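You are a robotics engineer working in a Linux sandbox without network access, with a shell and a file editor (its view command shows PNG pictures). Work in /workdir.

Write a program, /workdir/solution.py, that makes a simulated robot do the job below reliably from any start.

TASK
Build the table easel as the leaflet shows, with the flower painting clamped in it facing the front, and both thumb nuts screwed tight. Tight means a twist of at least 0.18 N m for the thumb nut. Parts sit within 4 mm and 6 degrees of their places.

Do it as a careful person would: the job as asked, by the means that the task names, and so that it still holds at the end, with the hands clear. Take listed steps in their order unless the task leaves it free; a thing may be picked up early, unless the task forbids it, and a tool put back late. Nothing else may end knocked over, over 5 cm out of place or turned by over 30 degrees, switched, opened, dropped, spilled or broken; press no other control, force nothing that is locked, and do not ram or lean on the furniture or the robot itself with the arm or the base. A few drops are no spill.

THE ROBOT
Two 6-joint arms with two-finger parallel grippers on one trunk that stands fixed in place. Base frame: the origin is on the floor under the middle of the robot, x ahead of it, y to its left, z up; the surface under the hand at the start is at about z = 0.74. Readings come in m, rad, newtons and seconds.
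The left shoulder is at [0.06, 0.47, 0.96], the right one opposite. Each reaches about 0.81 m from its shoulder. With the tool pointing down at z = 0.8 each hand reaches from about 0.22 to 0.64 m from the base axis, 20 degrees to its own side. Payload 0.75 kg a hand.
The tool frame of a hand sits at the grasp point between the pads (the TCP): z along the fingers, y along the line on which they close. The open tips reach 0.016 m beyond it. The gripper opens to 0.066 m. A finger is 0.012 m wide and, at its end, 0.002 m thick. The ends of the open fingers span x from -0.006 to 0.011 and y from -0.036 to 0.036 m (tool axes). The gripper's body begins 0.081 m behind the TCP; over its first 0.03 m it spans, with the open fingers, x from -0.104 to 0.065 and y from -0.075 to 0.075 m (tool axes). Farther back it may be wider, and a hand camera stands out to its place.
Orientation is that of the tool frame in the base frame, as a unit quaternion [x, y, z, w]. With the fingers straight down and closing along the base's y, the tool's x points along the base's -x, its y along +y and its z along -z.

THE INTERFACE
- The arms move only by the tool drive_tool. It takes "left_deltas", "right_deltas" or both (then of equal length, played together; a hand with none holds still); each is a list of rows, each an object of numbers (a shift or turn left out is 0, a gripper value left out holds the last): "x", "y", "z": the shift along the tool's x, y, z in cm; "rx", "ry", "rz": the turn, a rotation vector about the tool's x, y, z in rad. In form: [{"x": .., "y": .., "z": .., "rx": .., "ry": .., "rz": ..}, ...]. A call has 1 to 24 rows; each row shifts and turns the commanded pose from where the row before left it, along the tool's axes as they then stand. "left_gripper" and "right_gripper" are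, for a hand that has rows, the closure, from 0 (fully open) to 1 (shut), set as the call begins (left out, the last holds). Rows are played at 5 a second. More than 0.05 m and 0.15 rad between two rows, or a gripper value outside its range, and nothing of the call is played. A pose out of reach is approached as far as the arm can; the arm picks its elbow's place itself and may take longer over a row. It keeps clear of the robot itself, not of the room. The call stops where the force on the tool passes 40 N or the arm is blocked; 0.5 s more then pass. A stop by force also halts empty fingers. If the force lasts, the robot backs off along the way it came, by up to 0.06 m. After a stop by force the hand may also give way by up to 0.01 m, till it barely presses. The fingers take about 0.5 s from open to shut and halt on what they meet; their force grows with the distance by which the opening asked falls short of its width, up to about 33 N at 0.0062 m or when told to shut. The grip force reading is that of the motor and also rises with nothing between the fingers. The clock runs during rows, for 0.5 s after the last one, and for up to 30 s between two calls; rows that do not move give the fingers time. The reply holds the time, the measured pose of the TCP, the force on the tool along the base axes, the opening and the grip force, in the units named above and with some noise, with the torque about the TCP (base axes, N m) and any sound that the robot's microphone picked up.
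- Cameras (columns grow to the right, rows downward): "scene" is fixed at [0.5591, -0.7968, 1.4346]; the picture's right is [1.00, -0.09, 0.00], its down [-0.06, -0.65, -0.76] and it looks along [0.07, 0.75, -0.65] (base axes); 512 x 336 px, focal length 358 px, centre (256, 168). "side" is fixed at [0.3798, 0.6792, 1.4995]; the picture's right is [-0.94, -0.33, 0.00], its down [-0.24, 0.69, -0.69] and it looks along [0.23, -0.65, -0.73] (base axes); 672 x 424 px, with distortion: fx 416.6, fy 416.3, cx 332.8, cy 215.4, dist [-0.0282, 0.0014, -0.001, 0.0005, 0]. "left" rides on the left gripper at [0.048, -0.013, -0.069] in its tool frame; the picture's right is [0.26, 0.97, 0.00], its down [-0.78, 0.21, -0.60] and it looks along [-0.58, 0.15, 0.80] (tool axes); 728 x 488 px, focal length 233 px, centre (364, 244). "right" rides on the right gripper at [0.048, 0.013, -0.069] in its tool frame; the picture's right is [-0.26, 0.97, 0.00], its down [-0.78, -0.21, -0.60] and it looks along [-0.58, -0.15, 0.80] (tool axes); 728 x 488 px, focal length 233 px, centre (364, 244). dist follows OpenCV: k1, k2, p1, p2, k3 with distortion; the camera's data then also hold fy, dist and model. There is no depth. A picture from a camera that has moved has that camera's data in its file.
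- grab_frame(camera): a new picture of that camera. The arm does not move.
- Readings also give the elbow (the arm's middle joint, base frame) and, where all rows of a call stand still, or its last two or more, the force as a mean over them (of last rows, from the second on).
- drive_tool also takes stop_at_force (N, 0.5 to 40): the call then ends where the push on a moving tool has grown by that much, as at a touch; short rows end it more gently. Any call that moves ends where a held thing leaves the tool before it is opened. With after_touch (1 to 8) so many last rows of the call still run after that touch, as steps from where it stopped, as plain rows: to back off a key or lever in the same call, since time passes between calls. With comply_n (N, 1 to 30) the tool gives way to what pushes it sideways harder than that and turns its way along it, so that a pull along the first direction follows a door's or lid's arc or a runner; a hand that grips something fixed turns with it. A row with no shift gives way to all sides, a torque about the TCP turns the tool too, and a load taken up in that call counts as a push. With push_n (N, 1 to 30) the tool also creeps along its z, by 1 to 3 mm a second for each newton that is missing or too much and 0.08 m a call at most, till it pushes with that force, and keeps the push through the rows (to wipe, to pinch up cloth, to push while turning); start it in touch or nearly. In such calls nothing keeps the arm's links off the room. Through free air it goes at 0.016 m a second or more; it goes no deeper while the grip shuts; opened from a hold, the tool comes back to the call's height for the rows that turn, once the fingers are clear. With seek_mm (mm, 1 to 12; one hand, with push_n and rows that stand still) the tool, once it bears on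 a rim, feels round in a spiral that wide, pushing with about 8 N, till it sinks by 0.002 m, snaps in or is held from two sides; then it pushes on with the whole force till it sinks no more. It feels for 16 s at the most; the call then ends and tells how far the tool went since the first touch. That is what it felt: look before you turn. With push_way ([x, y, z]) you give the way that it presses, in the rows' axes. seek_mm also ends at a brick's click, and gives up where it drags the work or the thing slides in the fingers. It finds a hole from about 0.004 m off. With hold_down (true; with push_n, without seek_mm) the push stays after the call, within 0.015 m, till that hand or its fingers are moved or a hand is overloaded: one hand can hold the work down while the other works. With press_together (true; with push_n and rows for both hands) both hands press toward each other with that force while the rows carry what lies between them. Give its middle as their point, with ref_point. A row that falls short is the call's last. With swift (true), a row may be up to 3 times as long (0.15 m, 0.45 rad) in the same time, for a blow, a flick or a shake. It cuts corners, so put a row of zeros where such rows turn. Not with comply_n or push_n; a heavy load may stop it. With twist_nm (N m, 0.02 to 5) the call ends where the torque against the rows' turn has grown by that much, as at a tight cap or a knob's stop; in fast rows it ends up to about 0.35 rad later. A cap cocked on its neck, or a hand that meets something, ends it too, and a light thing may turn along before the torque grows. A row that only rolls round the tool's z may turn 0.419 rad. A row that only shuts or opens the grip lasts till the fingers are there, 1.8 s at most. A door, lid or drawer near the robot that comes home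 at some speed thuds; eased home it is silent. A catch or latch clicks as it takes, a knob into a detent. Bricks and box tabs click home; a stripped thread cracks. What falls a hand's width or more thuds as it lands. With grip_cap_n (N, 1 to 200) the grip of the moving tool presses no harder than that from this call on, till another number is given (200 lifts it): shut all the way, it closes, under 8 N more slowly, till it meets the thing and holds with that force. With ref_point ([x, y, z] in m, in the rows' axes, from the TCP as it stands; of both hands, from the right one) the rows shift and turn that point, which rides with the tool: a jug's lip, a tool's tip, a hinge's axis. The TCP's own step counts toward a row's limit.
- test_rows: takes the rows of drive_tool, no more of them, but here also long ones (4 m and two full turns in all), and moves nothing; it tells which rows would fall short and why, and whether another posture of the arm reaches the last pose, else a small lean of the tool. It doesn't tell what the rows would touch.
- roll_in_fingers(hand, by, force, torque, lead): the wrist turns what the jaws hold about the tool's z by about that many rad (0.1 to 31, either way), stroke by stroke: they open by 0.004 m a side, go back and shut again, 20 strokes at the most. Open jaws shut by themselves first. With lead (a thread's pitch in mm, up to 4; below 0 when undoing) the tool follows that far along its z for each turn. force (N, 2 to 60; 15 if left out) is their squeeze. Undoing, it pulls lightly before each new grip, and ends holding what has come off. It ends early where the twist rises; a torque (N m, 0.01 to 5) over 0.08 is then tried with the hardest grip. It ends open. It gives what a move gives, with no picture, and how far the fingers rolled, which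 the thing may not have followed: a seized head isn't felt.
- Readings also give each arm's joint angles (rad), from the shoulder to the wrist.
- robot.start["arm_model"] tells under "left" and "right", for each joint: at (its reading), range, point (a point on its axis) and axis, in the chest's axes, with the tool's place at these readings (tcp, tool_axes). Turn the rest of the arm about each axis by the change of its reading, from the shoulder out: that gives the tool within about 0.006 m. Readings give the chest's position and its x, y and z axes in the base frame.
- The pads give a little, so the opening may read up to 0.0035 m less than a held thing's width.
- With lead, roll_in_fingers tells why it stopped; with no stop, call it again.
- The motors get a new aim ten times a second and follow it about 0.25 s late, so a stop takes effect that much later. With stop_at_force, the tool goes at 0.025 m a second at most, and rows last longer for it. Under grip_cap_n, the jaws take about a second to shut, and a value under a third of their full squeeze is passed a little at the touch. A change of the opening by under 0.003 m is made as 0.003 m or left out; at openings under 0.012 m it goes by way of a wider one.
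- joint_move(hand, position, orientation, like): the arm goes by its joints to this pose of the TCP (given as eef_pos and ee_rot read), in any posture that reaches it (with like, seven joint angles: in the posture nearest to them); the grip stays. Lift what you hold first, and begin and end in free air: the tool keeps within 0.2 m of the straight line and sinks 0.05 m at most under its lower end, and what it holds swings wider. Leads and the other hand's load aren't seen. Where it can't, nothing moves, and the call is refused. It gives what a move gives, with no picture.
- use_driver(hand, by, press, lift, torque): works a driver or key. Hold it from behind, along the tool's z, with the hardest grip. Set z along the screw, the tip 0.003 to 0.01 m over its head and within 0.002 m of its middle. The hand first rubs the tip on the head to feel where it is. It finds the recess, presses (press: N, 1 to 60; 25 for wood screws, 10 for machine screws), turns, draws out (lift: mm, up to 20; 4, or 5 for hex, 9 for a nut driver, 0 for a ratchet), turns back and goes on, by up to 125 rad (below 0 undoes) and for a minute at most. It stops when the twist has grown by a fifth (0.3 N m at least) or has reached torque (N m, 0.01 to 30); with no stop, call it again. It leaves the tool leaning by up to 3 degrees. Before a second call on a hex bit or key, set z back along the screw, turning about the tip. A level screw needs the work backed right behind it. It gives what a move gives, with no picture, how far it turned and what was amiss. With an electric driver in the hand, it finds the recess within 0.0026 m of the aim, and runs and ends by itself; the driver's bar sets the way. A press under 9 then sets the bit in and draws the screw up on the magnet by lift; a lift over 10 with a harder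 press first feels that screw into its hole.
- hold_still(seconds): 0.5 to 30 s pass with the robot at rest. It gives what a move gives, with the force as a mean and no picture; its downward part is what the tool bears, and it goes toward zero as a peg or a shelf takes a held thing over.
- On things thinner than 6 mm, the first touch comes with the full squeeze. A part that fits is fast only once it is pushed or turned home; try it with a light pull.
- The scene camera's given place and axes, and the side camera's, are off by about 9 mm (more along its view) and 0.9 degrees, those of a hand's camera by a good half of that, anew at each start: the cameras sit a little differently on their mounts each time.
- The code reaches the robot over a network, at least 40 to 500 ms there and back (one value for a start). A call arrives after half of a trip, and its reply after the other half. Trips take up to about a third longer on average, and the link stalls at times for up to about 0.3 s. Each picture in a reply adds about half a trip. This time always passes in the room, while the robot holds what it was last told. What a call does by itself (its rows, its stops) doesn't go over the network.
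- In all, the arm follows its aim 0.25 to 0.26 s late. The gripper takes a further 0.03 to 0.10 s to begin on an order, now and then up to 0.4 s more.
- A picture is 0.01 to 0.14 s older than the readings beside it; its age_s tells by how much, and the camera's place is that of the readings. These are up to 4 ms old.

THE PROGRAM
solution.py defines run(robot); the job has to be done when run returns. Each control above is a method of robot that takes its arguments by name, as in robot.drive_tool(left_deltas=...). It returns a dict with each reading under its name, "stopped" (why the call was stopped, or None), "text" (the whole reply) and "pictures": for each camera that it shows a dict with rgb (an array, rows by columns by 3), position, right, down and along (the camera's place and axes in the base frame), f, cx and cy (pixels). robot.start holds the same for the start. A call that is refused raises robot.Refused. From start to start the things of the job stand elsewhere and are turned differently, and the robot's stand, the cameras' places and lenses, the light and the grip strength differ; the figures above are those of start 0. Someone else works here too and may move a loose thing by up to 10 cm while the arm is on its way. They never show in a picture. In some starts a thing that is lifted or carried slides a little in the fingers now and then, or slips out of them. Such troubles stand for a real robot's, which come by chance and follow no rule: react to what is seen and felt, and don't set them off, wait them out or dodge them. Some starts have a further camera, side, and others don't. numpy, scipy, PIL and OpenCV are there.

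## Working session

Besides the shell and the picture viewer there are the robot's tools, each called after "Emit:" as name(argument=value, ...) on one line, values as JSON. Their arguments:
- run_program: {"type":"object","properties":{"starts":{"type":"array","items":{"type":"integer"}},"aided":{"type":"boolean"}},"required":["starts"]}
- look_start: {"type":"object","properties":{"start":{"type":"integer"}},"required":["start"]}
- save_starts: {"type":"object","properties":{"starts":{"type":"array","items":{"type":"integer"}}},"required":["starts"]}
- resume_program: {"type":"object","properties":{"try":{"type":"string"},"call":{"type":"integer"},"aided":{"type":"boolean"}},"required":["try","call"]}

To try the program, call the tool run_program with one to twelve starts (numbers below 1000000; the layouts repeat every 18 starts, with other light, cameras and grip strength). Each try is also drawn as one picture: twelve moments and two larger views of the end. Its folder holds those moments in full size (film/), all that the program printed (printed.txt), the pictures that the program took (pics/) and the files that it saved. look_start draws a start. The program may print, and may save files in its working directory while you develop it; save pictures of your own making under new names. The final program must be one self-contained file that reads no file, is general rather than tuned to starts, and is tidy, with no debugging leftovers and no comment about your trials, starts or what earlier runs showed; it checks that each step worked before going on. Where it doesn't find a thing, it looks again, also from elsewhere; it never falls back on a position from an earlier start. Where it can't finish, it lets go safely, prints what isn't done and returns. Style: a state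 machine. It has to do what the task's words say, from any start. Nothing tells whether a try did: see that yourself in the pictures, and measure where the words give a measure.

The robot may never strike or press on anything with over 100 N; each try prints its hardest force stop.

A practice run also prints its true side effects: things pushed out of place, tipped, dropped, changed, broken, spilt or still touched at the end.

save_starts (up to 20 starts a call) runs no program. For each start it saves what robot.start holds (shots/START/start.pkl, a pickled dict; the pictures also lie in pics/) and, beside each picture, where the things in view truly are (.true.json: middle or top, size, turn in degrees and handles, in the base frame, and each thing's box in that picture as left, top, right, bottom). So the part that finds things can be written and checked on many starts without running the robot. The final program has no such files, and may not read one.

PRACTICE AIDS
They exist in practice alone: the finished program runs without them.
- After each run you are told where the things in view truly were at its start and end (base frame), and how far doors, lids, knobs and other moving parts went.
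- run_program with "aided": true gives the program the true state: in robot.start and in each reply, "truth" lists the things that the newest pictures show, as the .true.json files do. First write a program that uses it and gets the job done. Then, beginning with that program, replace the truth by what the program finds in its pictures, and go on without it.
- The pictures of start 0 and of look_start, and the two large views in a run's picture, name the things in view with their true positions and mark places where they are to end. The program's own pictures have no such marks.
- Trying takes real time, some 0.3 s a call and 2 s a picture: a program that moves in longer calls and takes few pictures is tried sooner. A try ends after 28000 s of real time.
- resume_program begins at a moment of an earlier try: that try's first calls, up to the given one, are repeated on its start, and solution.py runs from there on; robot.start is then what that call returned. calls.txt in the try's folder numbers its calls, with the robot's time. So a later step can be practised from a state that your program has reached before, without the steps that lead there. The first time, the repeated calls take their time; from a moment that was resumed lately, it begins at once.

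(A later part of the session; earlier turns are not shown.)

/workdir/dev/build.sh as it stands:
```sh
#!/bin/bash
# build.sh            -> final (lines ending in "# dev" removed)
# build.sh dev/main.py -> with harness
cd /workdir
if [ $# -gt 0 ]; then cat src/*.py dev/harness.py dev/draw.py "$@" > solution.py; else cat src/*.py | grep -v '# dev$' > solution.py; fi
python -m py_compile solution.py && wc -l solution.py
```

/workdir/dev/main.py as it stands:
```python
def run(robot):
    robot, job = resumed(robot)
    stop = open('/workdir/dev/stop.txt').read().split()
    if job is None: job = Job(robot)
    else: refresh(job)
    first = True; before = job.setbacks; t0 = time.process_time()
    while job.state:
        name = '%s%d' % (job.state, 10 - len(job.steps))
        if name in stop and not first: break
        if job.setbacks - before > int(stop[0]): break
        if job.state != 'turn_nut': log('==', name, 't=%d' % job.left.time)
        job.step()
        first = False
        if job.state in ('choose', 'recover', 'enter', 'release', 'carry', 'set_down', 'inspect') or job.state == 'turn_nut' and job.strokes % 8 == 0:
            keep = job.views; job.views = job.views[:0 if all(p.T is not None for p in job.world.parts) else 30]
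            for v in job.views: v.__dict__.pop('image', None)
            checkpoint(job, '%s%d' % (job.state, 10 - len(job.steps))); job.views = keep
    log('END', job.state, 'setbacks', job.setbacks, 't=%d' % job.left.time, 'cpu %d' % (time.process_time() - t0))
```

View /workdir/v/a.png

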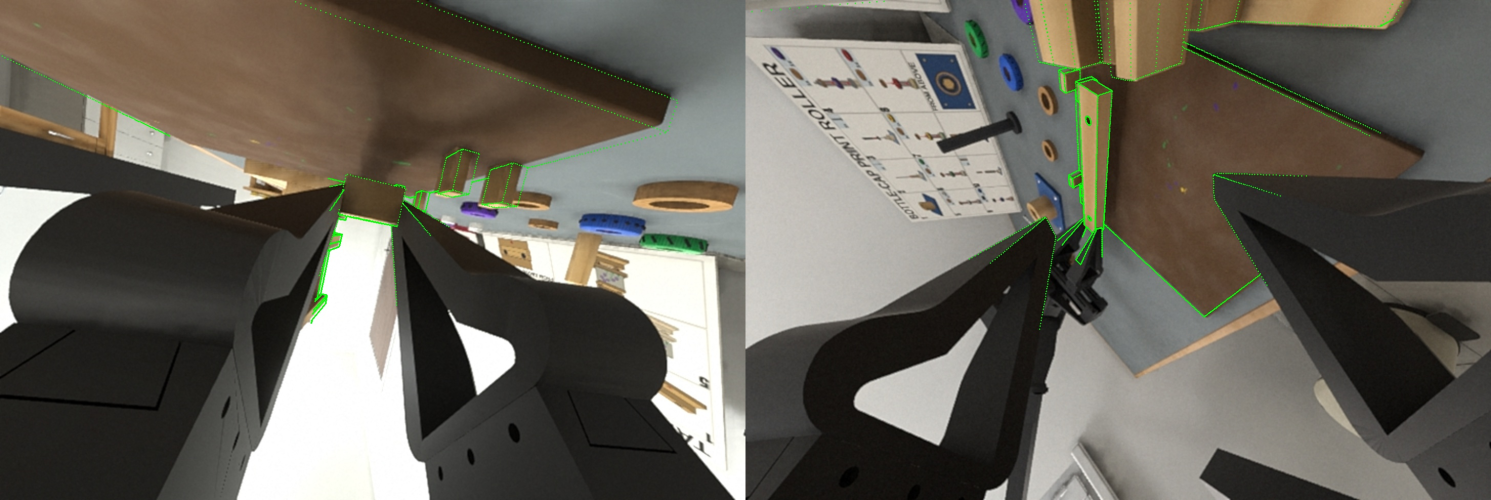

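```bash
cd /workdir && echo 7 > dev/stop.txt && dev/build.sh dev/main.py && rm -rf src_v5 && cp -r src src_v5
```

```text
2682 solution.py
```

Emit:
run_program(starts=[112,113,114,115,116,117,122,125,200,201,219,221], aided=true)

```text
start 112: the program ran to its end; ended at 2933 s after 1247 calls; force stops 0; side effects: none; picture: runs/056_start112/film.png
truly, at the start (base frame, m): easel upright middle [0.507, -0.223, 0.763], turned -176.0 degrees; stop pin middle [0.397, -0.106, 0.765], turned 139.0 degrees; easel upright middle [0.571, -0.219, 0.763], turned -176.0 degrees; stop pin middle [0.466, -0.168, 0.765], turned 30.0 degrees; easel ledge middle [0.412, 0.295, 0.761], turned -93.0 degrees; flower painting middle [0.608, 0.285, 0.808], turned -93.0 degrees; canvas clamp middle [0.493, 0.291, 0.757], turned -93.0 degrees; head rail middle [0.559, 0.287, 0.755], turned -93.0 degrees; thumb nut middle [0.419, -0.237, 0.756], turned -135.0 degrees; thumb nut middle [0.409, -0.377, 0.754], turned 119.0 degrees; upright board middle [0.499, -0.223, 0.754], turned -86.0 degrees; easel base middle [0.544, 0.045, 0.765], turned -90.0 degrees; rail board middle [0.503, 0.29, 0.754], turned -93.0 degrees
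truly, at the end (base frame, m): easel upright middle [0.499, 0.108, 0.876], turned -70.0 degrees; stop pin middle [0.533, -0.007, 0.815], turned 108.0 degrees; easel upright middle [0.538, -0.005, 0.876], turned -71.0 degrees; stop pin middle [0.493, 0.106, 0.815], turned 106.0 degrees; easel ledge middle [0.512, 0.049, 0.834], turned -71.0 degrees; flower painting middle [0.501, 0.046, 0.895], turned -71.0 degrees; canvas clamp middle [0.511, 0.049, 0.958], turned -71.0 degrees; head rail middle [0.517, 0.051, 0.987], turned -71.0 degrees; thumb nut middle [0.537, -0.005, 1.002], turned 95.0 degrees; thumb nut middle [0.497, 0.107, 1.002], turned 106.0 degrees; rail board middle [0.503, 0.29, 0.754], turned -93.0 degrees; upright board middle [0.525, -0.215, 0.754], turned -94.0 degrees; cork ring middle [0.709, 0.355, 0.744], turned 90.0 degrees
The easel is built and both thumb nuts are tight.

start 113: the program ran to its end; ended at 2700 s after 1215 calls; force stops 0; side effects: none; picture: runs/056_start113/film.png
truly, at the start (base frame, m): easel upright middle [0.505, -0.213, 0.763], turned 175.0 degrees; stop pin middle [0.397, -0.146, 0.757], turned 74.0 degrees; easel upright middle [0.569, -0.218, 0.763], turned 175.0 degrees; stop pin middle [0.402, -0.083, 0.757], turned 121.0 degrees; easel ledge middle [0.409, 0.34, 0.761], turned -92.0 degrees; flower painting middle [0.605, 0.331, 0.808], turned -92.0 degrees; canvas clamp middle [0.49, 0.336, 0.757], turned -92.0 degrees; head rail middle [0.55, 0.401, 0.755], turned -95.0 degrees; thumb nut middle [0.454, -0.208, 0.756], turned 157.0 degrees; thumb nut middle [0.435, -0.277, 0.756], turned 10.0 degrees; upright board middle [0.497, -0.212, 0.754], turned -95.0 degrees; rail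 board middle [0.501, 0.336, 0.754], turned -92.0 degrees; easel base middle [0.544, 0.095, 0.765], turned -90.0 degrees; violet bottle cap middle [0.681, -0.034, 0.746], turned -21.0 degrees
truly, at the end (base frame, m): easel upright middle [0.521, 0.138, 0.876], turned -74.0 degrees; stop pin middle [0.547, 0.021, 0.815], turned 109.0 degrees; easel upright middle [0.553, 0.023, 0.875], turned -74.0 degrees; stop pin middle [0.514, 0.137, 0.815], turned -74.0 degrees; easel ledge middle [0.529, 0.079, 0.834], turned -74.0 degrees; flower painting middle [0.521, 0.074, 0.895], turned -75.0 degrees; canvas clamp middle [0.53, 0.079, 0.958], turned -74.0 degrees; head rail middle [0.538, 0.081, 0.987], turned -74.0 degrees; thumb nut middle [0.554, 0.023, 1.002], turned 87.0 degrees; thumb nut middle [0.521, 0.138, 1.002], turned -33.0 degrees; rail board middle [0.501, 0.336, 0.754], turned -92.0 degrees; upright board middle [0.501, -0.211, 0.754], turned -96.0 degrees; cork ring middle [0.694, 0.325, 0.744], turned 90.0 degrees; cork ring middle [0.709, 0.405, 0.744], turned 90.0 degrees; easel base middle [0.531, 0.079, 0.765], turned -74.0 degrees
take: the thumb nut is no longer where it was
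The easel is built and both thumb nuts are tight.

start 114: the program ran to its end; ended at 3280 s after 1383 calls; force stops 0; side effects: none; picture: runs/056_start114/film.png
truly, at the start (base frame, m): easel upright middle [0.552, -0.25, 0.763], turned 175.0 degrees; stop pin middle [0.465, -0.121, 0.766], turned 158.0 degrees; easel upright middle [0.616, -0.255, 0.763], turned 175.0 degrees; stop pin middle [0.436, -0.226, 0.757], turned 144.0 degrees; easel ledge middle [0.461, 0.364, 0.761], turned 80.0 degrees; flower painting middle [0.661, 0.3, 0.808], turned -97.0 degrees; canvas clamp middle [0.547, 0.314, 0.757], turned -97.0 degrees; head rail middle [0.613, 0.306, 0.755], turned -97.0 degrees; thumb nut middle [0.481, -0.268, 0.756], turned 85.0 degrees; thumb nut middle [0.462, -0.318, 0.756], turned 160.0 degrees; upright board middle [0.544, -0.248, 0.754], turned -95.0 degrees; easel base middle [0.594, 0.045, 0.765], turned -90.0 degrees
truly, at the end (base frame, m): easel upright middle [0.537, 0.093, 0.876], turned -67.0 degrees; stop pin middle [0.58, -0.019, 0.815], turned -72.0 degrees; easel upright middle [0.585, -0.017, 0.876], turned -67.0 degrees; stop pin middle [0.532, 0.091, 0.815], turned 113.0 degrees; easel ledge middle [0.555, 0.035, 0.834], turned -67.0 degrees; flower painting middle [0.545, 0.032, 0.894], turned -67.0 degrees; canvas clamp middle [0.553, 0.035, 0.958], turned -67.0 degrees; head rail middle [0.56, 0.037, 0.987], turned -67.0 degrees; thumb nut middle [0.583, -0.017, 1.002], turned -19.0 degrees; thumb nut middle [0.536, 0.093, 1.002], turned -164.0 degrees; rail board middle [0.558, 0.313, 0.754], turned -97.0 degrees; upright board middle [0.545, -0.248, 0.754], turned -95.0 degrees
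align: the upright has slid to the very tips of the fingers
carry: the stop pin has left the fingers
take: the ledge is no longer where it was
The easel is built and both thumb nuts are tight.

start 115: the program ran to its end; ended at 3035 s after 1200 calls; force stops 0; side effects: none; picture: runs/056_start115/film.png
truly, at the start (base frame, m): easel upright middle [0.437, -0.217, 0.763], turned -179.0 degrees; stop pin middle [0.34, -0.133, 0.767], turned 177.0 degrees; easel upright middle [0.501, -0.216, 0.763], turned -179.0 degrees; stop pin middle [0.556, -0.184, 0.757], turned 32.0 degrees; easel ledge middle [0.349, 0.332, 0.761], turned -91.0 degrees; flower painting middle [0.545, 0.328, 0.808], turned -91.0 degrees; canvas clamp middle [0.43, 0.331, 0.757], turned -91.0 degrees; head rail middle [0.496, 0.329, 0.755], turned -91.0 degrees; thumb nut middle [0.382, -0.23, 0.756], turned 49.0 degrees; thumb nut middle [0.381, -0.357, 0.756], turned -18.0 degrees; easel base middle [0.494, 0.045, 0.765], turned -90.0 degrees; rail board middle [0.44, 0.33, 0.754], turned -91.0 degrees; upright board middle [0.429, -0.217, 0.754], turned -89.0 degrees; violet print cap middle [0.659, 0.185, 0.746], turned -90.0 degrees; cork ring middle [0.644, 0.275, 0.744], turned 90.0 degrees
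truly, at the end (base frame, m): easel upright middle [0.481, 0.112, 0.875], turned -71.0 degrees; stop pin middle [0.513, -0.003, 0.815], turned -58.0 degrees; easel upright middle [0.519, -0.001, 0.875], turned -72.0 degrees; stop pin middle [0.475, 0.11, 0.815], turned 109.0 degrees; easel ledge middle [0.493, 0.053, 0.834], turned -72.0 degrees; flower painting middle [0.482, 0.05, 0.895], turned -72.0 degrees; canvas clamp middle [0.493, 0.053, 0.958], turned -72.0 degrees; head rail middle [0.5, 0.055, 0.987], turned -72.0 degrees; thumb nut middle [0.518, -0.001, 1.002], turned 3.0 degrees; thumb nut middle [0.481, 0.112, 1.002], turned -155.0 degrees; rail board middle [0.44, 0.33, 0.754], turned -91.0 degrees; upright board middle [0.429, -0.217, 0.754], turned -89.0 degrees; cork ring middle [0.659, 0.355, 0.744], turned 90.0 degrees; cork ring middle [0.644, 0.275, 0.744], turned 90.0 degrees; peg picture board middle [0.694, -0.415, 0.754], turned -90.0 degrees
The easel is built and both thumb nuts are tight.

start 116: the program ran to its end; ended at 2846 s after 1227 calls; force stops 0; side effects: none; picture: runs/056_start116/film.png
truly, at the start (base frame, m): easel upright middle [0.453, -0.244, 0.763], turned 178.0 degrees; stop pin middle [0.345, -0.107, 0.757], turned 118.0 degrees; easel upright middle [0.517, -0.247, 0.763], turned 178.0 degrees; stop pin middle [0.553, -0.173, 0.757], turned 151.0 degrees; easel ledge middle [0.341, 0.279, 0.759], turned 90.0 degrees; flower painting middle [0.577, 0.28, 0.808], turned -89.0 degrees; canvas clamp middle [0.462, 0.279, 0.757], turned -89.0 degrees; head rail middle [0.528, 0.28, 0.755], turned -89.0 degrees; thumb nut middle [0.382, -0.266, 0.756], turned 88.0 degrees; thumb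 nut middle [0.392, -0.351, 0.756], turned 60.0 degrees; easel base middle [0.494, 0.045, 0.765], turned -90.0 degrees; upright board middle [0.445, -0.243, 0.754], turned -92.0 degrees; rail board middle [0.472, 0.279, 0.754], turned -89.0 degrees; violet print cap middle [0.659, 0.185, 0.746], turned -90.0 degrees; white bottle cap middle [0.659, -0.019, 0.746], turned 77.0 degrees; violet bottle cap middle [0.631, -0.084, 0.746], turned -21.0 degrees
truly, at the end (base frame, m): easel upright middle [0.526, -0.013, 0.875], turned -72.0 degrees; stop pin middle [0.52, -0.015, 0.815], turned 107.0 degrees; easel upright middle [0.486, 0.1, 0.875], turned -71.0 degrees; stop pin middle [0.48, 0.097, 0.815], turned -82.0 degrees; easel ledge middle [0.499, 0.041, 0.834], turned -70.0 degrees; flower painting middle [0.492, 0.037, 0.895], turned -70.0 degrees; canvas clamp middle [0.499, 0.041, 0.958], turned -70.0 degrees; head rail middle [0.505, 0.043, 0.987], turned -71.0 degrees; thumb nut middle [0.526, -0.013, 1.002], turned -52.0 degrees; thumb nut middle [0.485, 0.1, 1.002], turned -24.0 degrees; rail board middle [0.472, 0.279, 0.754], turned -89.0 degrees; upright board middle [0.445, -0.243, 0.754], turned -92.0 degrees; cork ring middle [0.659, 0.355, 0.744], turned 90.0 degrees; cork ring middle [0.644, 0.275, 0.744], turned 90.0 degrees; peg picture board middle [0.694, -0.415, 0.754], turned -90.0 degrees
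The easel is built and both thumb nuts are tight.

start 117: the program ran to its end; ended at 3000 s after 1393 calls; force stops 0; side effects: none; picture: runs/056_start117/film.png
truly, at the start (base frame, m): easel upright middle [0.551, -0.247, 0.763], turned -177.0 degrees; stop pin middle [0.505, -0.123, 0.765], turned 23.0 degrees; easel upright middle [0.615, -0.244, 0.763], turned -177.0 degrees; stop pin middle [0.649, -0.205, 0.757], turned 13.0 degrees; easel ledge middle [0.459, 0.276, 0.761], turned -76.0 degrees; flower painting middle [0.666, 0.317, 0.808], turned -91.0 degrees; canvas clamp middle [0.551, 0.319, 0.757], turned -91.0 degrees; head rail middle [0.617, 0.318, 0.755], turned -91.0 degrees; thumb nut middle [0.476, -0.264, 0.756], turned 35.0 degrees; thumb nut middle [0.47, -0.329, 0.756], turned 157.0 degrees; upright board middle [0.543, -0.247, 0.754], turned -87.0 degrees; easel base middle [0.594, 0.045, 0.765], turned -90.0 degrees; rail board middle [0.561, 0.319, 0.754], turned -91.0 degrees
truly, at the end (base frame, m): easel upright middle [0.546, 0.097, 0.875], turned -67.0 degrees; stop pin middle [0.539, 0.094, 0.815], turned 110.0 degrees; easel upright middle [0.593, -0.013, 0.875], turned -67.0 degrees; stop pin middle [0.587, -0.016, 0.815], turned 103.0 degrees; easel ledge middle [0.562, 0.039, 0.834], turned -67.0 degrees; flower painting middle [0.555, 0.035, 0.895], turned -67.0 degrees; canvas clamp middle [0.563, 0.039, 0.958], turned -67.0 degrees; head rail middle [0.57, 0.042, 0.987], turned -67.0 degrees; thumb nut middle [0.593, -0.013, 1.002], turned -62.0 degrees; thumb nut middle [0.546, 0.097, 1.002], turned -144.0 degrees; upright board middle [0.543, -0.247, 0.754], turned -87.0 degrees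; rail board middle [0.573, 0.319, 0.754], turned -88.0 degrees
The easel is built and both thumb nuts are tight.

start 122: the program ran to its end; ended at 981 s after 390 calls; force stops 0; side effects: easel post1 on the floor; easel pin2 on the floor; picture: runs/056_start122/film.png
truly, at the start (base frame, m): easel upright middle [0.553, -0.296, 0.763], turned -177.0 degrees; stop pin middle [0.521, -0.293, 0.754], turned 43.0 degrees; easel upright middle [0.617, -0.293, 0.763], turned -177.0 degrees; stop pin middle [0.449, -0.244, 0.765], turned 172.0 degrees; easel ledge middle [0.487, 0.232, 0.761], turned 82.0 degrees; flower painting middle [0.687, 0.279, 0.808], turned -87.0 degrees; canvas clamp middle [0.572, 0.273, 0.757], turned -87.0 degrees; head rail middle [0.638, 0.276, 0.755], turned -87.0 degrees; thumb nut middle [0.489, -0.343, 0.756], turned -130.0 degrees; thumb nut middle [0.488, -0.392, 0.756], turned 93.0 degrees; easel base middle [0.594, -0.005, 0.765], turned -90.0 degrees; rail board middle [0.582, 0.273, 0.754], turned -87.0 degrees; upright board middle [0.545, -0.296, 0.754], turned -87.0 degrees; violet print cap middle [0.759, 0.135, 0.746], turned -90.0 degrees; cork ring middle [0.744, 0.225, 0.744], turned 90.0 degrees
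truly, at the end (base frame, m): easel upright middle [0.201, -0.584, 0.007], turned -28.0 degrees; stop pin middle [0.521, -0.294, 0.755], turned 43.0 degrees; easel upright middle [0.541, 0.066, 0.875], turned -66.0 degrees; stop pin middle [-0.169, -0.307, 0.007], turned 118.0 degrees; easel ledge middle [0.487, 0.232, 0.761], turned 82.0 degrees; flower painting middle [0.687, 0.279, 0.808], turned -87.0 degrees; canvas clamp middle [0.572, 0.273, 0.757], turned -87.0 degrees; head rail middle [0.638, 0.276, 0.755], turned -87.0 degrees; thumb nut middle [0.488, -0.343, 0.756], turned -130.0 degrees; thumb nut middle [0.488, -0.393, 0.756], turned 93.0 degrees; rail board middle [0.582, 0.273, 0.754], turned -87.0 degrees; upright board middle [0.545, -0.296, 0.754], turned -87.0 degrees; easel base middle [0.56, 0.009, 0.765], turned -66.0 degrees; cork ring middle [0.744, 0.225, 0.744], turned 90.0 degrees; cork ring middle [0.759, 0.305, 0.744], turned 90.0 degrees; violet print cap middle [0.759, 0.135, 0.746], turned -90.0 degrees
carry: the upright has left the fingers
insert: the upright sticks 33 mm short of its place
choose: no arm can bring the upright to its place
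choose: no arm can bring the upright to its place
choose: no arm can bring the upright to its place
choose: no arm can bring the upright to its place
choose: no arm can bring the upright to its place
choose: no arm can bring the upright to its place

start 125: the program ran to its end; ended at 2560 s after 1136 calls; force stops 0; side effects: none; picture: runs/056_start125/film.png
truly, at the start (base frame, m): easel upright middle [0.515, -0.232, 0.763], turned 178.0 degrees; stop pin middle [0.446, -0.212, 0.765], turned 174.0 degrees; easel upright middle [0.579, -0.234, 0.763], turned 178.0 degrees; stop pin middle [0.399, -0.279, 0.757], turned -80.0 degrees; easel ledge middle [0.433, 0.303, 0.761], turned -93.0 degrees; flower painting middle [0.629, 0.291, 0.808], turned -93.0 degrees; canvas clamp middle [0.514, 0.298, 0.757], turned -93.0 degrees; head rail middle [0.581, 0.294, 0.755], turned -93.0 degrees; thumb nut middle [0.452, -0.302, 0.756], turned -138.0 degrees; thumb nut middle [0.441, -0.367, 0.756], turned 104.0 degrees; upright board middle [0.507, -0.231, 0.754], turned -92.0 degrees; easel base middle [0.544, 0.045, 0.765], turned -90.0 degrees; violet bottle cap middle [0.681, -0.084, 0.746], turned -21.0 degrees
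truly, at the end (base frame, m): easel upright middle [0.514, 0.098, 0.875], turned -69.0 degrees; stop pin middle [0.552, -0.016, 0.815], turned -65.0 degrees; easel upright middle [0.557, -0.014, 0.876], turned -69.0 degrees; stop pin middle [0.508, 0.096, 0.815], turned 110.0 degrees; easel ledge middle [0.529, 0.04, 0.834], turned -69.0 degrees; flower painting middle [0.52, 0.036, 0.895], turned -69.0 degrees; canvas clamp middle [0.528, 0.04, 0.958], turned -69.0 degrees; head rail middle [0.534, 0.042, 0.987], turned 111.0 degrees; thumb nut middle [0.494, -0.144, 0.761], turned -56.0 degrees; thumb nut middle [0.513, 0.098, 1.002], turned 176.0 degrees; rail board middle [0.525, 0.298, 0.754], turned -94.0 degrees; upright board middle [0.513, -0.229, 0.754], turned -94.0 degrees; cork ring middle [0.709, 0.355, 0.744], turned 90.0 degrees; cork ring middle [0.694, 0.275, 0.744], turned 90.0 degrees
take: the clamp has left the fingers
align: the head rail has slid to the very tips of the fingers
carry: the thumb nut has left the fingers
The thumb nut is nowhere to be found.
Not done: place the thumb nut, tighten a thumb nut

start 200: the program ran to its end; ended at 3486 s after 1366 calls; force stops 0; side effects: none; picture: runs/056_start200/film.png
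truly, at the start (base frame, m): easel upright middle [0.551, -0.224, 0.763], turned 176.0 degrees; stop pin middle [0.433, -0.296, 0.757], turned -103.0 degrees; easel upright middle [0.615, -0.228, 0.763], turned 176.0 degrees; stop pin middle [0.44, -0.35, 0.765], turned 61.0 degrees; easel ledge middle [0.487, 0.348, 0.761], turned -94.0 degrees; flower painting middle [0.682, 0.336, 0.808], turned -94.0 degrees; canvas clamp middle [0.568, 0.343, 0.757], turned -94.0 degrees; head rail middle [0.634, 0.339, 0.755], turned -94.0 degrees; thumb nut middle [0.463, -0.251, 0.756], turned -36.0 degrees; thumb nut middle [0.475, -0.312, 0.756], turned 86.0 degrees; upright board middle [0.543, -0.223, 0.754], turned -94.0 degrees; easel base middle [0.594, 0.045, 0.765], turned -90.0 degrees
truly, at the end (base frame, m): easel upright middle [0.544, 0.107, 0.876], turned -71.0 degrees; stop pin middle [0.577, -0.009, 0.815], turned 106.0 degrees; easel upright middle [0.583, -0.007, 0.876], turned -71.0 degrees; stop pin middle [0.538, 0.105, 0.815], turned -73.0 degrees; easel ledge middle [0.557, 0.047, 0.834], turned -71.0 degrees; flower painting middle [0.546, 0.045, 0.894], turned -72.0 degrees; canvas clamp middle [0.555, 0.047, 0.958], turned -71.0 degrees; head rail middle [0.561, 0.049, 0.987], turned -71.0 degrees; thumb nut middle [0.581, -0.007, 1.002], turned 20.0 degrees; thumb nut middle [0.542, 0.106, 1.002], turned -14.0 degrees; rail board middle [0.58, 0.342, 0.754], turned -92.0 degrees; upright board middle [0.543, -0.223, 0.754], turned -94.0 degrees
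take: the head rail has left the fingers
The easel is built and both thumb nuts are tight.

start 201: the program ran to its end; ended at 3418 s after 1420 calls; force stops 0; side effects: none; picture: runs/056_start201/film.png
truly, at the start (base frame, m): easel upright middle [0.541, -0.294, 0.763], turned -176.0 degrees; stop pin middle [0.486, -0.194, 0.767], turned -117.0 degrees; easel upright middle [0.605, -0.29, 0.763], turned -176.0 degrees; stop pin middle [0.575, -0.14, 0.757], turned 136.0 degrees; easel ledge middle [0.482, 0.268, 0.761], turned -86.0 degrees; flower painting middle [0.678, 0.281, 0.808], turned -86.0 degrees; canvas clamp middle [0.563, 0.274, 0.757], turned -86.0 degrees; head rail middle [0.629, 0.278, 0.755], turned -86.0 degrees; thumb nut middle [0.462, -0.294, 0.756], turned 151.0 degrees; thumb nut middle [0.477, -0.391, 0.756], turned 94.0 degrees; rail board middle [0.574, 0.274, 0.754], turned -86.0 degrees; easel base middle [0.594, -0.005, 0.765], turned -90.0 degrees; cork ring middle [0.744, 0.225, 0.744], turned 90.0 degrees; violet print cap middle [0.759, 0.135, 0.746], turned -90.0 degrees
truly, at the end (base frame, m): easel upright middle [0.55, 0.071, 0.875], turned -64.0 degrees; stop pin middle [0.544, 0.068, 0.815], turned -64.0 degrees; easel upright middle [0.601, -0.037, 0.875], turned -65.0 degrees; stop pin middle [0.595, -0.04, 0.815], turned 108.0 degrees; easel ledge middle [0.569, 0.013, 0.834], turned -65.0 degrees; flower painting middle [0.562, 0.01, 0.895], turned -65.0 degrees; canvas clamp middle [0.569, 0.013, 0.958], turned -65.0 degrees; head rail middle [0.576, 0.017, 0.987], turned -64.0 degrees; thumb nut middle [0.601, -0.037, 1.002], turned 156.0 degrees; thumb nut middle [0.55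, 0.071, 1.002], turned 169.0 degrees; upright board middle [0.532, -0.294, 0.754], turned -86.0 degrees; rail board middle [0.582, 0.274, 0.754], turned -85.0 degrees
carry: the stop pin has left the fingers
carry: the ledge has left the fingers
The easel is built and both thumb nuts are tight.

start 219: the program ran to its end; ended at 2684 s after 1279 calls; force stops 0; side effects: none; picture: runs/056_start219/film.png
truly, at the start (base frame, m): easel upright middle [0.541, -0.294, 0.763], turned -176.0 degrees; stop pin middle [0.486, -0.193, 0.767], turned -117.0 degrees; easel upright middle [0.605, -0.289, 0.763], turned -176.0 degrees; stop pin middle [0.575, -0.14, 0.757], turned 136.0 degrees; easel ledge middle [0.482, 0.269, 0.761], turned -86.0 degrees; flower painting middle [0.678, 0.281, 0.808], turned -86.0 degrees; canvas clamp middle [0.563, 0.274, 0.757], turned -86.0 degrees; head rail middle [0.629, 0.278, 0.755], turned -86.0 degrees; thumb nut middle [0.462, -0.294, 0.756], turned 151.0 degrees; thumb nut middle [0.477, -0.39, 0.756], turned 94.0 degrees; upright board middle [0.533, -0.294, 0.754], turned -86.0 degrees; yellow print cap middle [0.769, 0.705, 0.746], turned -39.0 degrees; roller axle middle [0.823, 0.605, 0.763], turned -180.0 degrees
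truly, at the end (base frame, m): easel upright middle [0.546, 0.068, 0.876], turned -69.0 degrees; stop pin middle [0.583, -0.046, 0.815], turned 106.0 degrees; easel upright middle [0.588, -0.044, 0.876], turned -69.0 degrees; stop pin middle [0.54, 0.066, 0.815], turned -67.0 degrees; easel ledge middle [0.56, 0.01, 0.834], turned -69.0 degrees; flower painting middle [0.551, 0.005, 0.895], turned -70.0 degrees; canvas clamp middle [0.559, 0.009, 0.958], turned -69.0 degrees; head rail middle [0.566, 0.012, 0.987], turned -68.0 degrees; thumb nut middle [0.587, -0.044, 1.002], turned 57.0 degrees; thumb nut middle [0.544, 0.067, 1.002], turned 32.0 degrees; upright board middle [0.533, -0.294, 0.754], turned -86.0 degrees; rail board middle [0.58, 0.276, 0.754], turned -84.0 degrees
align: the upright has slid to the very tips of the fingers
The easel is built and both thumb nuts are tight.

start 221: the program ran to its end; ended at 3279 s after 1287 calls; force stops 0; side effects: none; picture: runs/056_start221/film.png
truly, at the start (base frame, m): easel upright middle [0.505, -0.213, 0.763], turned 175.0 degrees; stop pin middle [0.397, -0.146, 0.757], turned 74.0 degrees; easel upright middle [0.569, -0.218, 0.763], turned 175.0 degrees; stop pin middle [0.402, -0.083, 0.757], turned 121.0 degrees; easel ledge middle [0.409, 0.34, 0.761], turned -92.0 degrees; flower painting middle [0.605, 0.331, 0.808], turned -92.0 degrees; canvas clamp middle [0.49, 0.336, 0.757], turned -92.0 degrees; head rail middle [0.55, 0.401, 0.755], turned -95.0 degrees; thumb nut middle [0.454, -0.208, 0.756], turned 157.0 degrees; thumb nut middle [0.435, -0.277, 0.756], turned 10.0 degrees; easel base middle [0.544, 0.095, 0.765], turned -90.0 degrees; rail board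 middle [0.501, 0.336, 0.754], turned -92.0 degrees; upright board middle [0.497, -0.212, 0.754], turned -95.0 degrees; violet print cap middle [0.709, 0.235, 0.746], turned -90.0 degrees; cork ring middle [0.694, 0.325, 0.744], turned 90.0 degrees; white bottle cap middle [0.709, 0.031, 0.746], turned 77.0 degrees
truly, at the end (base frame, m): easel upright middle [0.529, 0.145, 0.875], turned -79.0 degrees; stop pin middle [0.546, 0.026, 0.815], turned 101.0 degrees; easel upright middle [0.552, 0.028, 0.875], turned -80.0 degrees; stop pin middle [0.523, 0.144, 0.815], turned -78.0 degrees; easel ledge middle [0.533, 0.085, 0.834], turned -79.0 degrees; flower painting middle [0.526, 0.082, 0.895], turned -79.0 degrees; canvas clamp middle [0.533, 0.085, 0.958], turned -79.0 degrees; head rail middle [0.541, 0.086, 0.987], turned -79.0 degrees; thumb nut middle [0.553, 0.028, 1.002], turned 16.0 degrees; thumb nut middle [0.529, 0.145, 1.002], turned -32.0 degrees; rail board middle [0.5, 0.336, 0.754], turned -92.0 degrees; upright board middle [0.497, -0.212, 0.754], turned -95.0 degrees; cork ring middle [0.694, 0.325, 0.744], turned 90.0 degrees; cork ring middle [0.709, 0.405, 0.744], turned 90.0 degrees; easel base middle [0.536, 0.085, 0.765], turned -79.0 degrees
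The easel is built and both thumb nuts are tight.
```

```bash
cd /workdir; sed -n '/== choose1/,$p' runs/056_start122/log.txt | cut -c1-190 | head -150
```

```text
[340] == choose1 t=804
[340] == draw_base1 t=804
[340] drag left [  0.   90.5  47.6  95.8  95.8 -47.3] [-35.4  13.8   0.    0.   -0.   22. ]
[344]   confirm [0.0, 0.74, 0.68]
[344] reach base 0.74 [ 0.4 -1.4  0. ] [ 0.4 -2.5  1.  -0.1 -0.1 -0.2]
[346]   confirm [0.0, 0.7, 0.66]
[346] reach base 0.7 [-0.5  0.   0. ] [ 0.2 -0.8  0.9 -0.1  0.  -0.3]
[348] at grasp [-0.7 -0.1 -0.4  0.   0.2 -0.3]
[349] shut 39.7 25.1
[350] dragged [-37.3  13.6  -0.3  -0.1   0.3  24.2]
[351] dragged [-36.9  14.1   0.3  -0.3   0.4  22.8]
[357] sight [0.81]
[357] easel [560.2  10.5 740.2   0.1  -0.2  23.4] [ 3.7  0.8  0.1  0.3 -0.7  1. ]
[360] == choose1 t=854
[360] == spot1 t=854
[364] spot upright 0.55 [ 3.2 33.2 -2.4] 1.86
[365] == choose1 t=864
[365] TROUBLE no arm can bring the upright to its place
[365] == recover1 t=864
[365] == choose1 t=864
[365] == spot1 t=864
[369] spot upright 0.68 [-1.9 60.3  0.8] 1.12
[370] == choose1 t=888
[370] TROUBLE no arm can bring the upright to its place
[370] == recover1 t=888
[370] == choose1 t=888
[370] == spot1 t=888
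[374] spot upright 0.73 [ -1.9 -32.4   3.1] 176.97
[375] == choose1 t=909
[375] TROUBLE no arm can bring the upright to its place
[375] == recover1 t=909
[375] == choose1 t=909
[375] == spot1 t=909
[379] spot upright 0.71 [ 2.3 -0.4 -6.7] 0.45
[380] == choose1 t=930
[380] TROUBLE no arm can bring the upright to its place
[380] == recover1 t=930
[380] == choose1 t=930
[380] == spot1 t=930
[384] spot upright 0.74 [ 1.2  2.3 -3.2] 0.43
[385] == choose1 t=951
[385] TROUBLE no arm can bring the upright to its place
[385] == recover1 t=951
[385] == choose1 t=951
[385] == spot1 t=951
[389] spot upright 0.54 [ -2.6 -19.7   7.1] 1.42
[390] == choose1 t=976
[390] TROUBLE no arm can bring the upright to its place
[390] END recover setbacks 8 t=976 cpu 163
```

```bash
cd /workdir && sed -n '/== choose9/,$p' runs/056_start125/log.txt | cut -c1-190 | head -90; ls runs/056_start125 | grep jpg | tail -28
```

```text
[813] == choose9 t=1582
[813] == grip_nut9 t=1582
[813] stroke left 17 45.25
[821] locate thumb nut 1 0.73 89 [-0.4  0.4  6.6  0.5 -0.9  0. ]
[824] locate thumb nut 1 0.75 96 [-0.7  0.3  6.7  0.2 -0.8  0. ]
[828] turn 1 119.79 27.9 0.1 6.34 False 1617
[830] locate thumb nut 1 0.74 96 [-1.1  0.2  6.5  0.1 -0.6  0.3]
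[832] turn 2 119.96 27.9 0.08 6.15 False 1628
[834] turn 3 119.79 27.9 0.1 5.82 False 1638
[836] turn 4 120.03 27.9 0.11 5.49 False 1648
[838] locate thumb nut 1 0.62 93 [-1.2  0.   5.3  0.3 -0.6  0.2]
[842] turn 5 119.72 27.9 0.09 5.0 False 1662
[845] turn 6 119.64 27.9 0.1 4.66 False 1673
[847] turn 7 119.9 27.9 0.1 4.33 False 1684
[849] locate thumb nut 1 0.67 94 [-1.3  0.1  4.4  0.2 -0.1  0.2]
[853] turn 8 119.79 27.9 0.09 4.07 False 1697
[856] turn 9 119.66 27.9 0.1 3.74 False 1708
[859] turn 10 120.03 27.9 0.09 3.4 False 1720
[861] locate thumb nut 1 0.59 90 [-2.4 -0.2  3.2  0.3 -3.2  0.1]
[866] turn 11 118.85 27.6 0.07 2.83 False 1735
[871] turn 12 119.99 27.6 0.07 2.5 False 1749
[876] turn 13 119.66 27.6 0.07 2.17 False 1762
[878] locate thumb nut 1 0.76 90 [-1.7 -0.   2.2  0.4 -1.5  0. ]
[883] turn 14 119.04 27.3 0.1 1.91 False 1777
[885] turn 15 119.71 27.3 0.1 1.58 False 1787
[890] turn 16 119.41 27.3 0.07 1.25 False 1801
[892] locate thumb nut 1 0.73 93 [-1.  -0.   1.3  0.2 -0.9  0.1]
[898] turn 17 119.62 27.3 0.11 0.99 False 1820
[902] turn 18 119.92 27.3 0.09 0.65 False 1835
[905] STOP drive_tool stopped in row 13 (left hand): the torque grew by the amount asked; the commanded pose is now the measured one
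[906] turn 19 34.63 27.3 -0.02 0.56 True 1845
[908] locate thumb nut 1 0.72 103 [-0.6 -0.8  0.6  0.4 -0.6  0.2]
[915] == choose9 t=1864
[915] == see_pin9 t=1864
[918] sight [0.65, 0.66, 0.65]
[918] pin 1 left 0.92 4.25 [-10.9   9.3   2.3] ([4.2], ([0.53, 0.04], -68.0))
[918] == press_pin9 t=1874
[918] poke 1 right 3.18 [-0.2  0.  -1.   0.   1.   0.   1.   0.  -0.2]
[929]   poke 10.0 [-10.4   0.2  -0.4]
[930]   poke 8.19 [-7.7  0.5  0. ]
[931]   poke 6.38 [-6.5  0.5  0.9]
[932]   poke 4.56 [-4.3 -0.5  0.4]
[933]   poke 2.75 [-3.2  0.5  0.4]
[934]   stir 1.5 [-2.4  0.9  0.2]
[935]   stir 3.0 [ 0.6 -1.6  1. ]
[936]   stir 3.0 [ 2.9 -1.1  1.5]
[941] == see_pin9 t=1930
[944] sight [0.64, 0.65, 0.65]
[944] pin 1 left 0.87 0.5 [-10.4   8.1   2.9] ([0.8], ([0.531, 0.041], -69.0))
[946] == choose9 t=1951
[946] == see_pin9 t=1951
[949] sight [0.62, 0.63, 0.63]
[949] pin -1 right 0.91 0.0 [-11.4 -12.1   1. ] ([-0.2], ([0.531, 0.041], -69.0))
[951] == choose9 t=1968
[951] == grip_nut9 t=1968
[951] stroke left 17 45.25
[955] locate thumb nut 1 0.82 64 [-1.3  0.2  0.7  0.3  0.3  0. ]
[957] locate thumb nut 1 0.8 68 [-0.4  0.4  0.5  0.4 -0.2  0.2]
[962] STOP drive_tool stopped in row 7 (left hand): the torque grew by the amount asked; the commanded pose is now the measured one
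[963] turn 1 11.25 27.3 -0.1 0.47 True 1993
[964] locate thumb nut 1 0.72 79 [-0.2 -0.7  0.7 -0.8 -0.2 -0. ]
[967] STOP drive_tool stopped in row 7 (left hand): the torque grew by the amount asked; the commanded pose is now the measured one
[968] turn 2 8.98 27.3 -0.05 0.67 True 2000
[969] locate thumb nut 1 0.65 81 [-1.3 -0.9  0.9  1.1  0.4 -0.1]
[974] == choose9 t=2014
[974] == spot9 t=2014
[979] spot thumb nut 0.88 [3.6 4.1 0. ] 1.45
[980] == choose9 t=2027
[980] plan thumb nut right 0.65 inf 0 [ 0.  0. 11.] [-0.4  0.2 -0.9  0.5  0.9  0.   0.8 -0.4 -0.5]
[980] == take9 t=2027
[985]   confirm [0.5, 0.73, 0.67]
[985] reach thumb nut 0.73 [-1.8  1.   0.3] [-1.7  1.6  2.6  0.4 -0.1 -0.2]
[987]   confirm [0.5, 0.77, 0.74]
[987] reach thumb nut 0.77 [-0.9  0.6  0.5] [-1.9  0.7  1.  -0.7 -0.8  0.2]
[990] at grasp [-0.2  0.4  0.1  0.   0.   0.2]
[991] shut 27.3 33.1
[992] == carry9 t=2054
[993] glance 0.72 [ 0.8 -2.5  0.8]
[993] carry 0.0 23 [ 33.9  33.5  64.4  53.   40.6 -65.7]
[993] raised 1
[995] STOP drive_tool stopped in row 6 (right hand): the held thing left the tool; the commanded pose is now the measured one
[995] SOUND {'heard': 'thud'}
[995] TROUBLE the thumb nut has left the fingers
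[995] == recover9 t=2061
[999] sight [0.64, 0.64, 0.64]
[999] easel [528.   41.7 739.7   0.1  -0.2  21.5] [ 0.3 -2.2  1.   0.  -0.2  0.7]
[1000] == choose9 t=2068
[1000] == seek9 t=2068
[1006] seek thumb nut [ 446.4 -297.6  748.7] ba91 up65 ra130 th0
[1007] == choose9 t=2086
0949_pin.jpg
0955_nut.jpg
0957_nut.jpg
0964_nut.jpg
0969_nut.jpg
0979_spot.jpg
0985_reach.jpg
0987_reach.jpg
1006_seek.jpg
1012_seek.jpg
1017_seek.jpg
1023_seek.jpg
1030_seek.jpg
1037_seek.jpg
1045_seek.jpg
1054_seek.jpg
1062_seek.jpg
1069_seek.jpg
1077_seek.jpg
1083_seek.jpg
1092_seek.jpg
1098_seek.jpg
1104_seek.jpg
1108_seek.jpg
1113_seek.jpg
1119_seek.jpg
1125_seek.jpg
1132_seek.jpg
```

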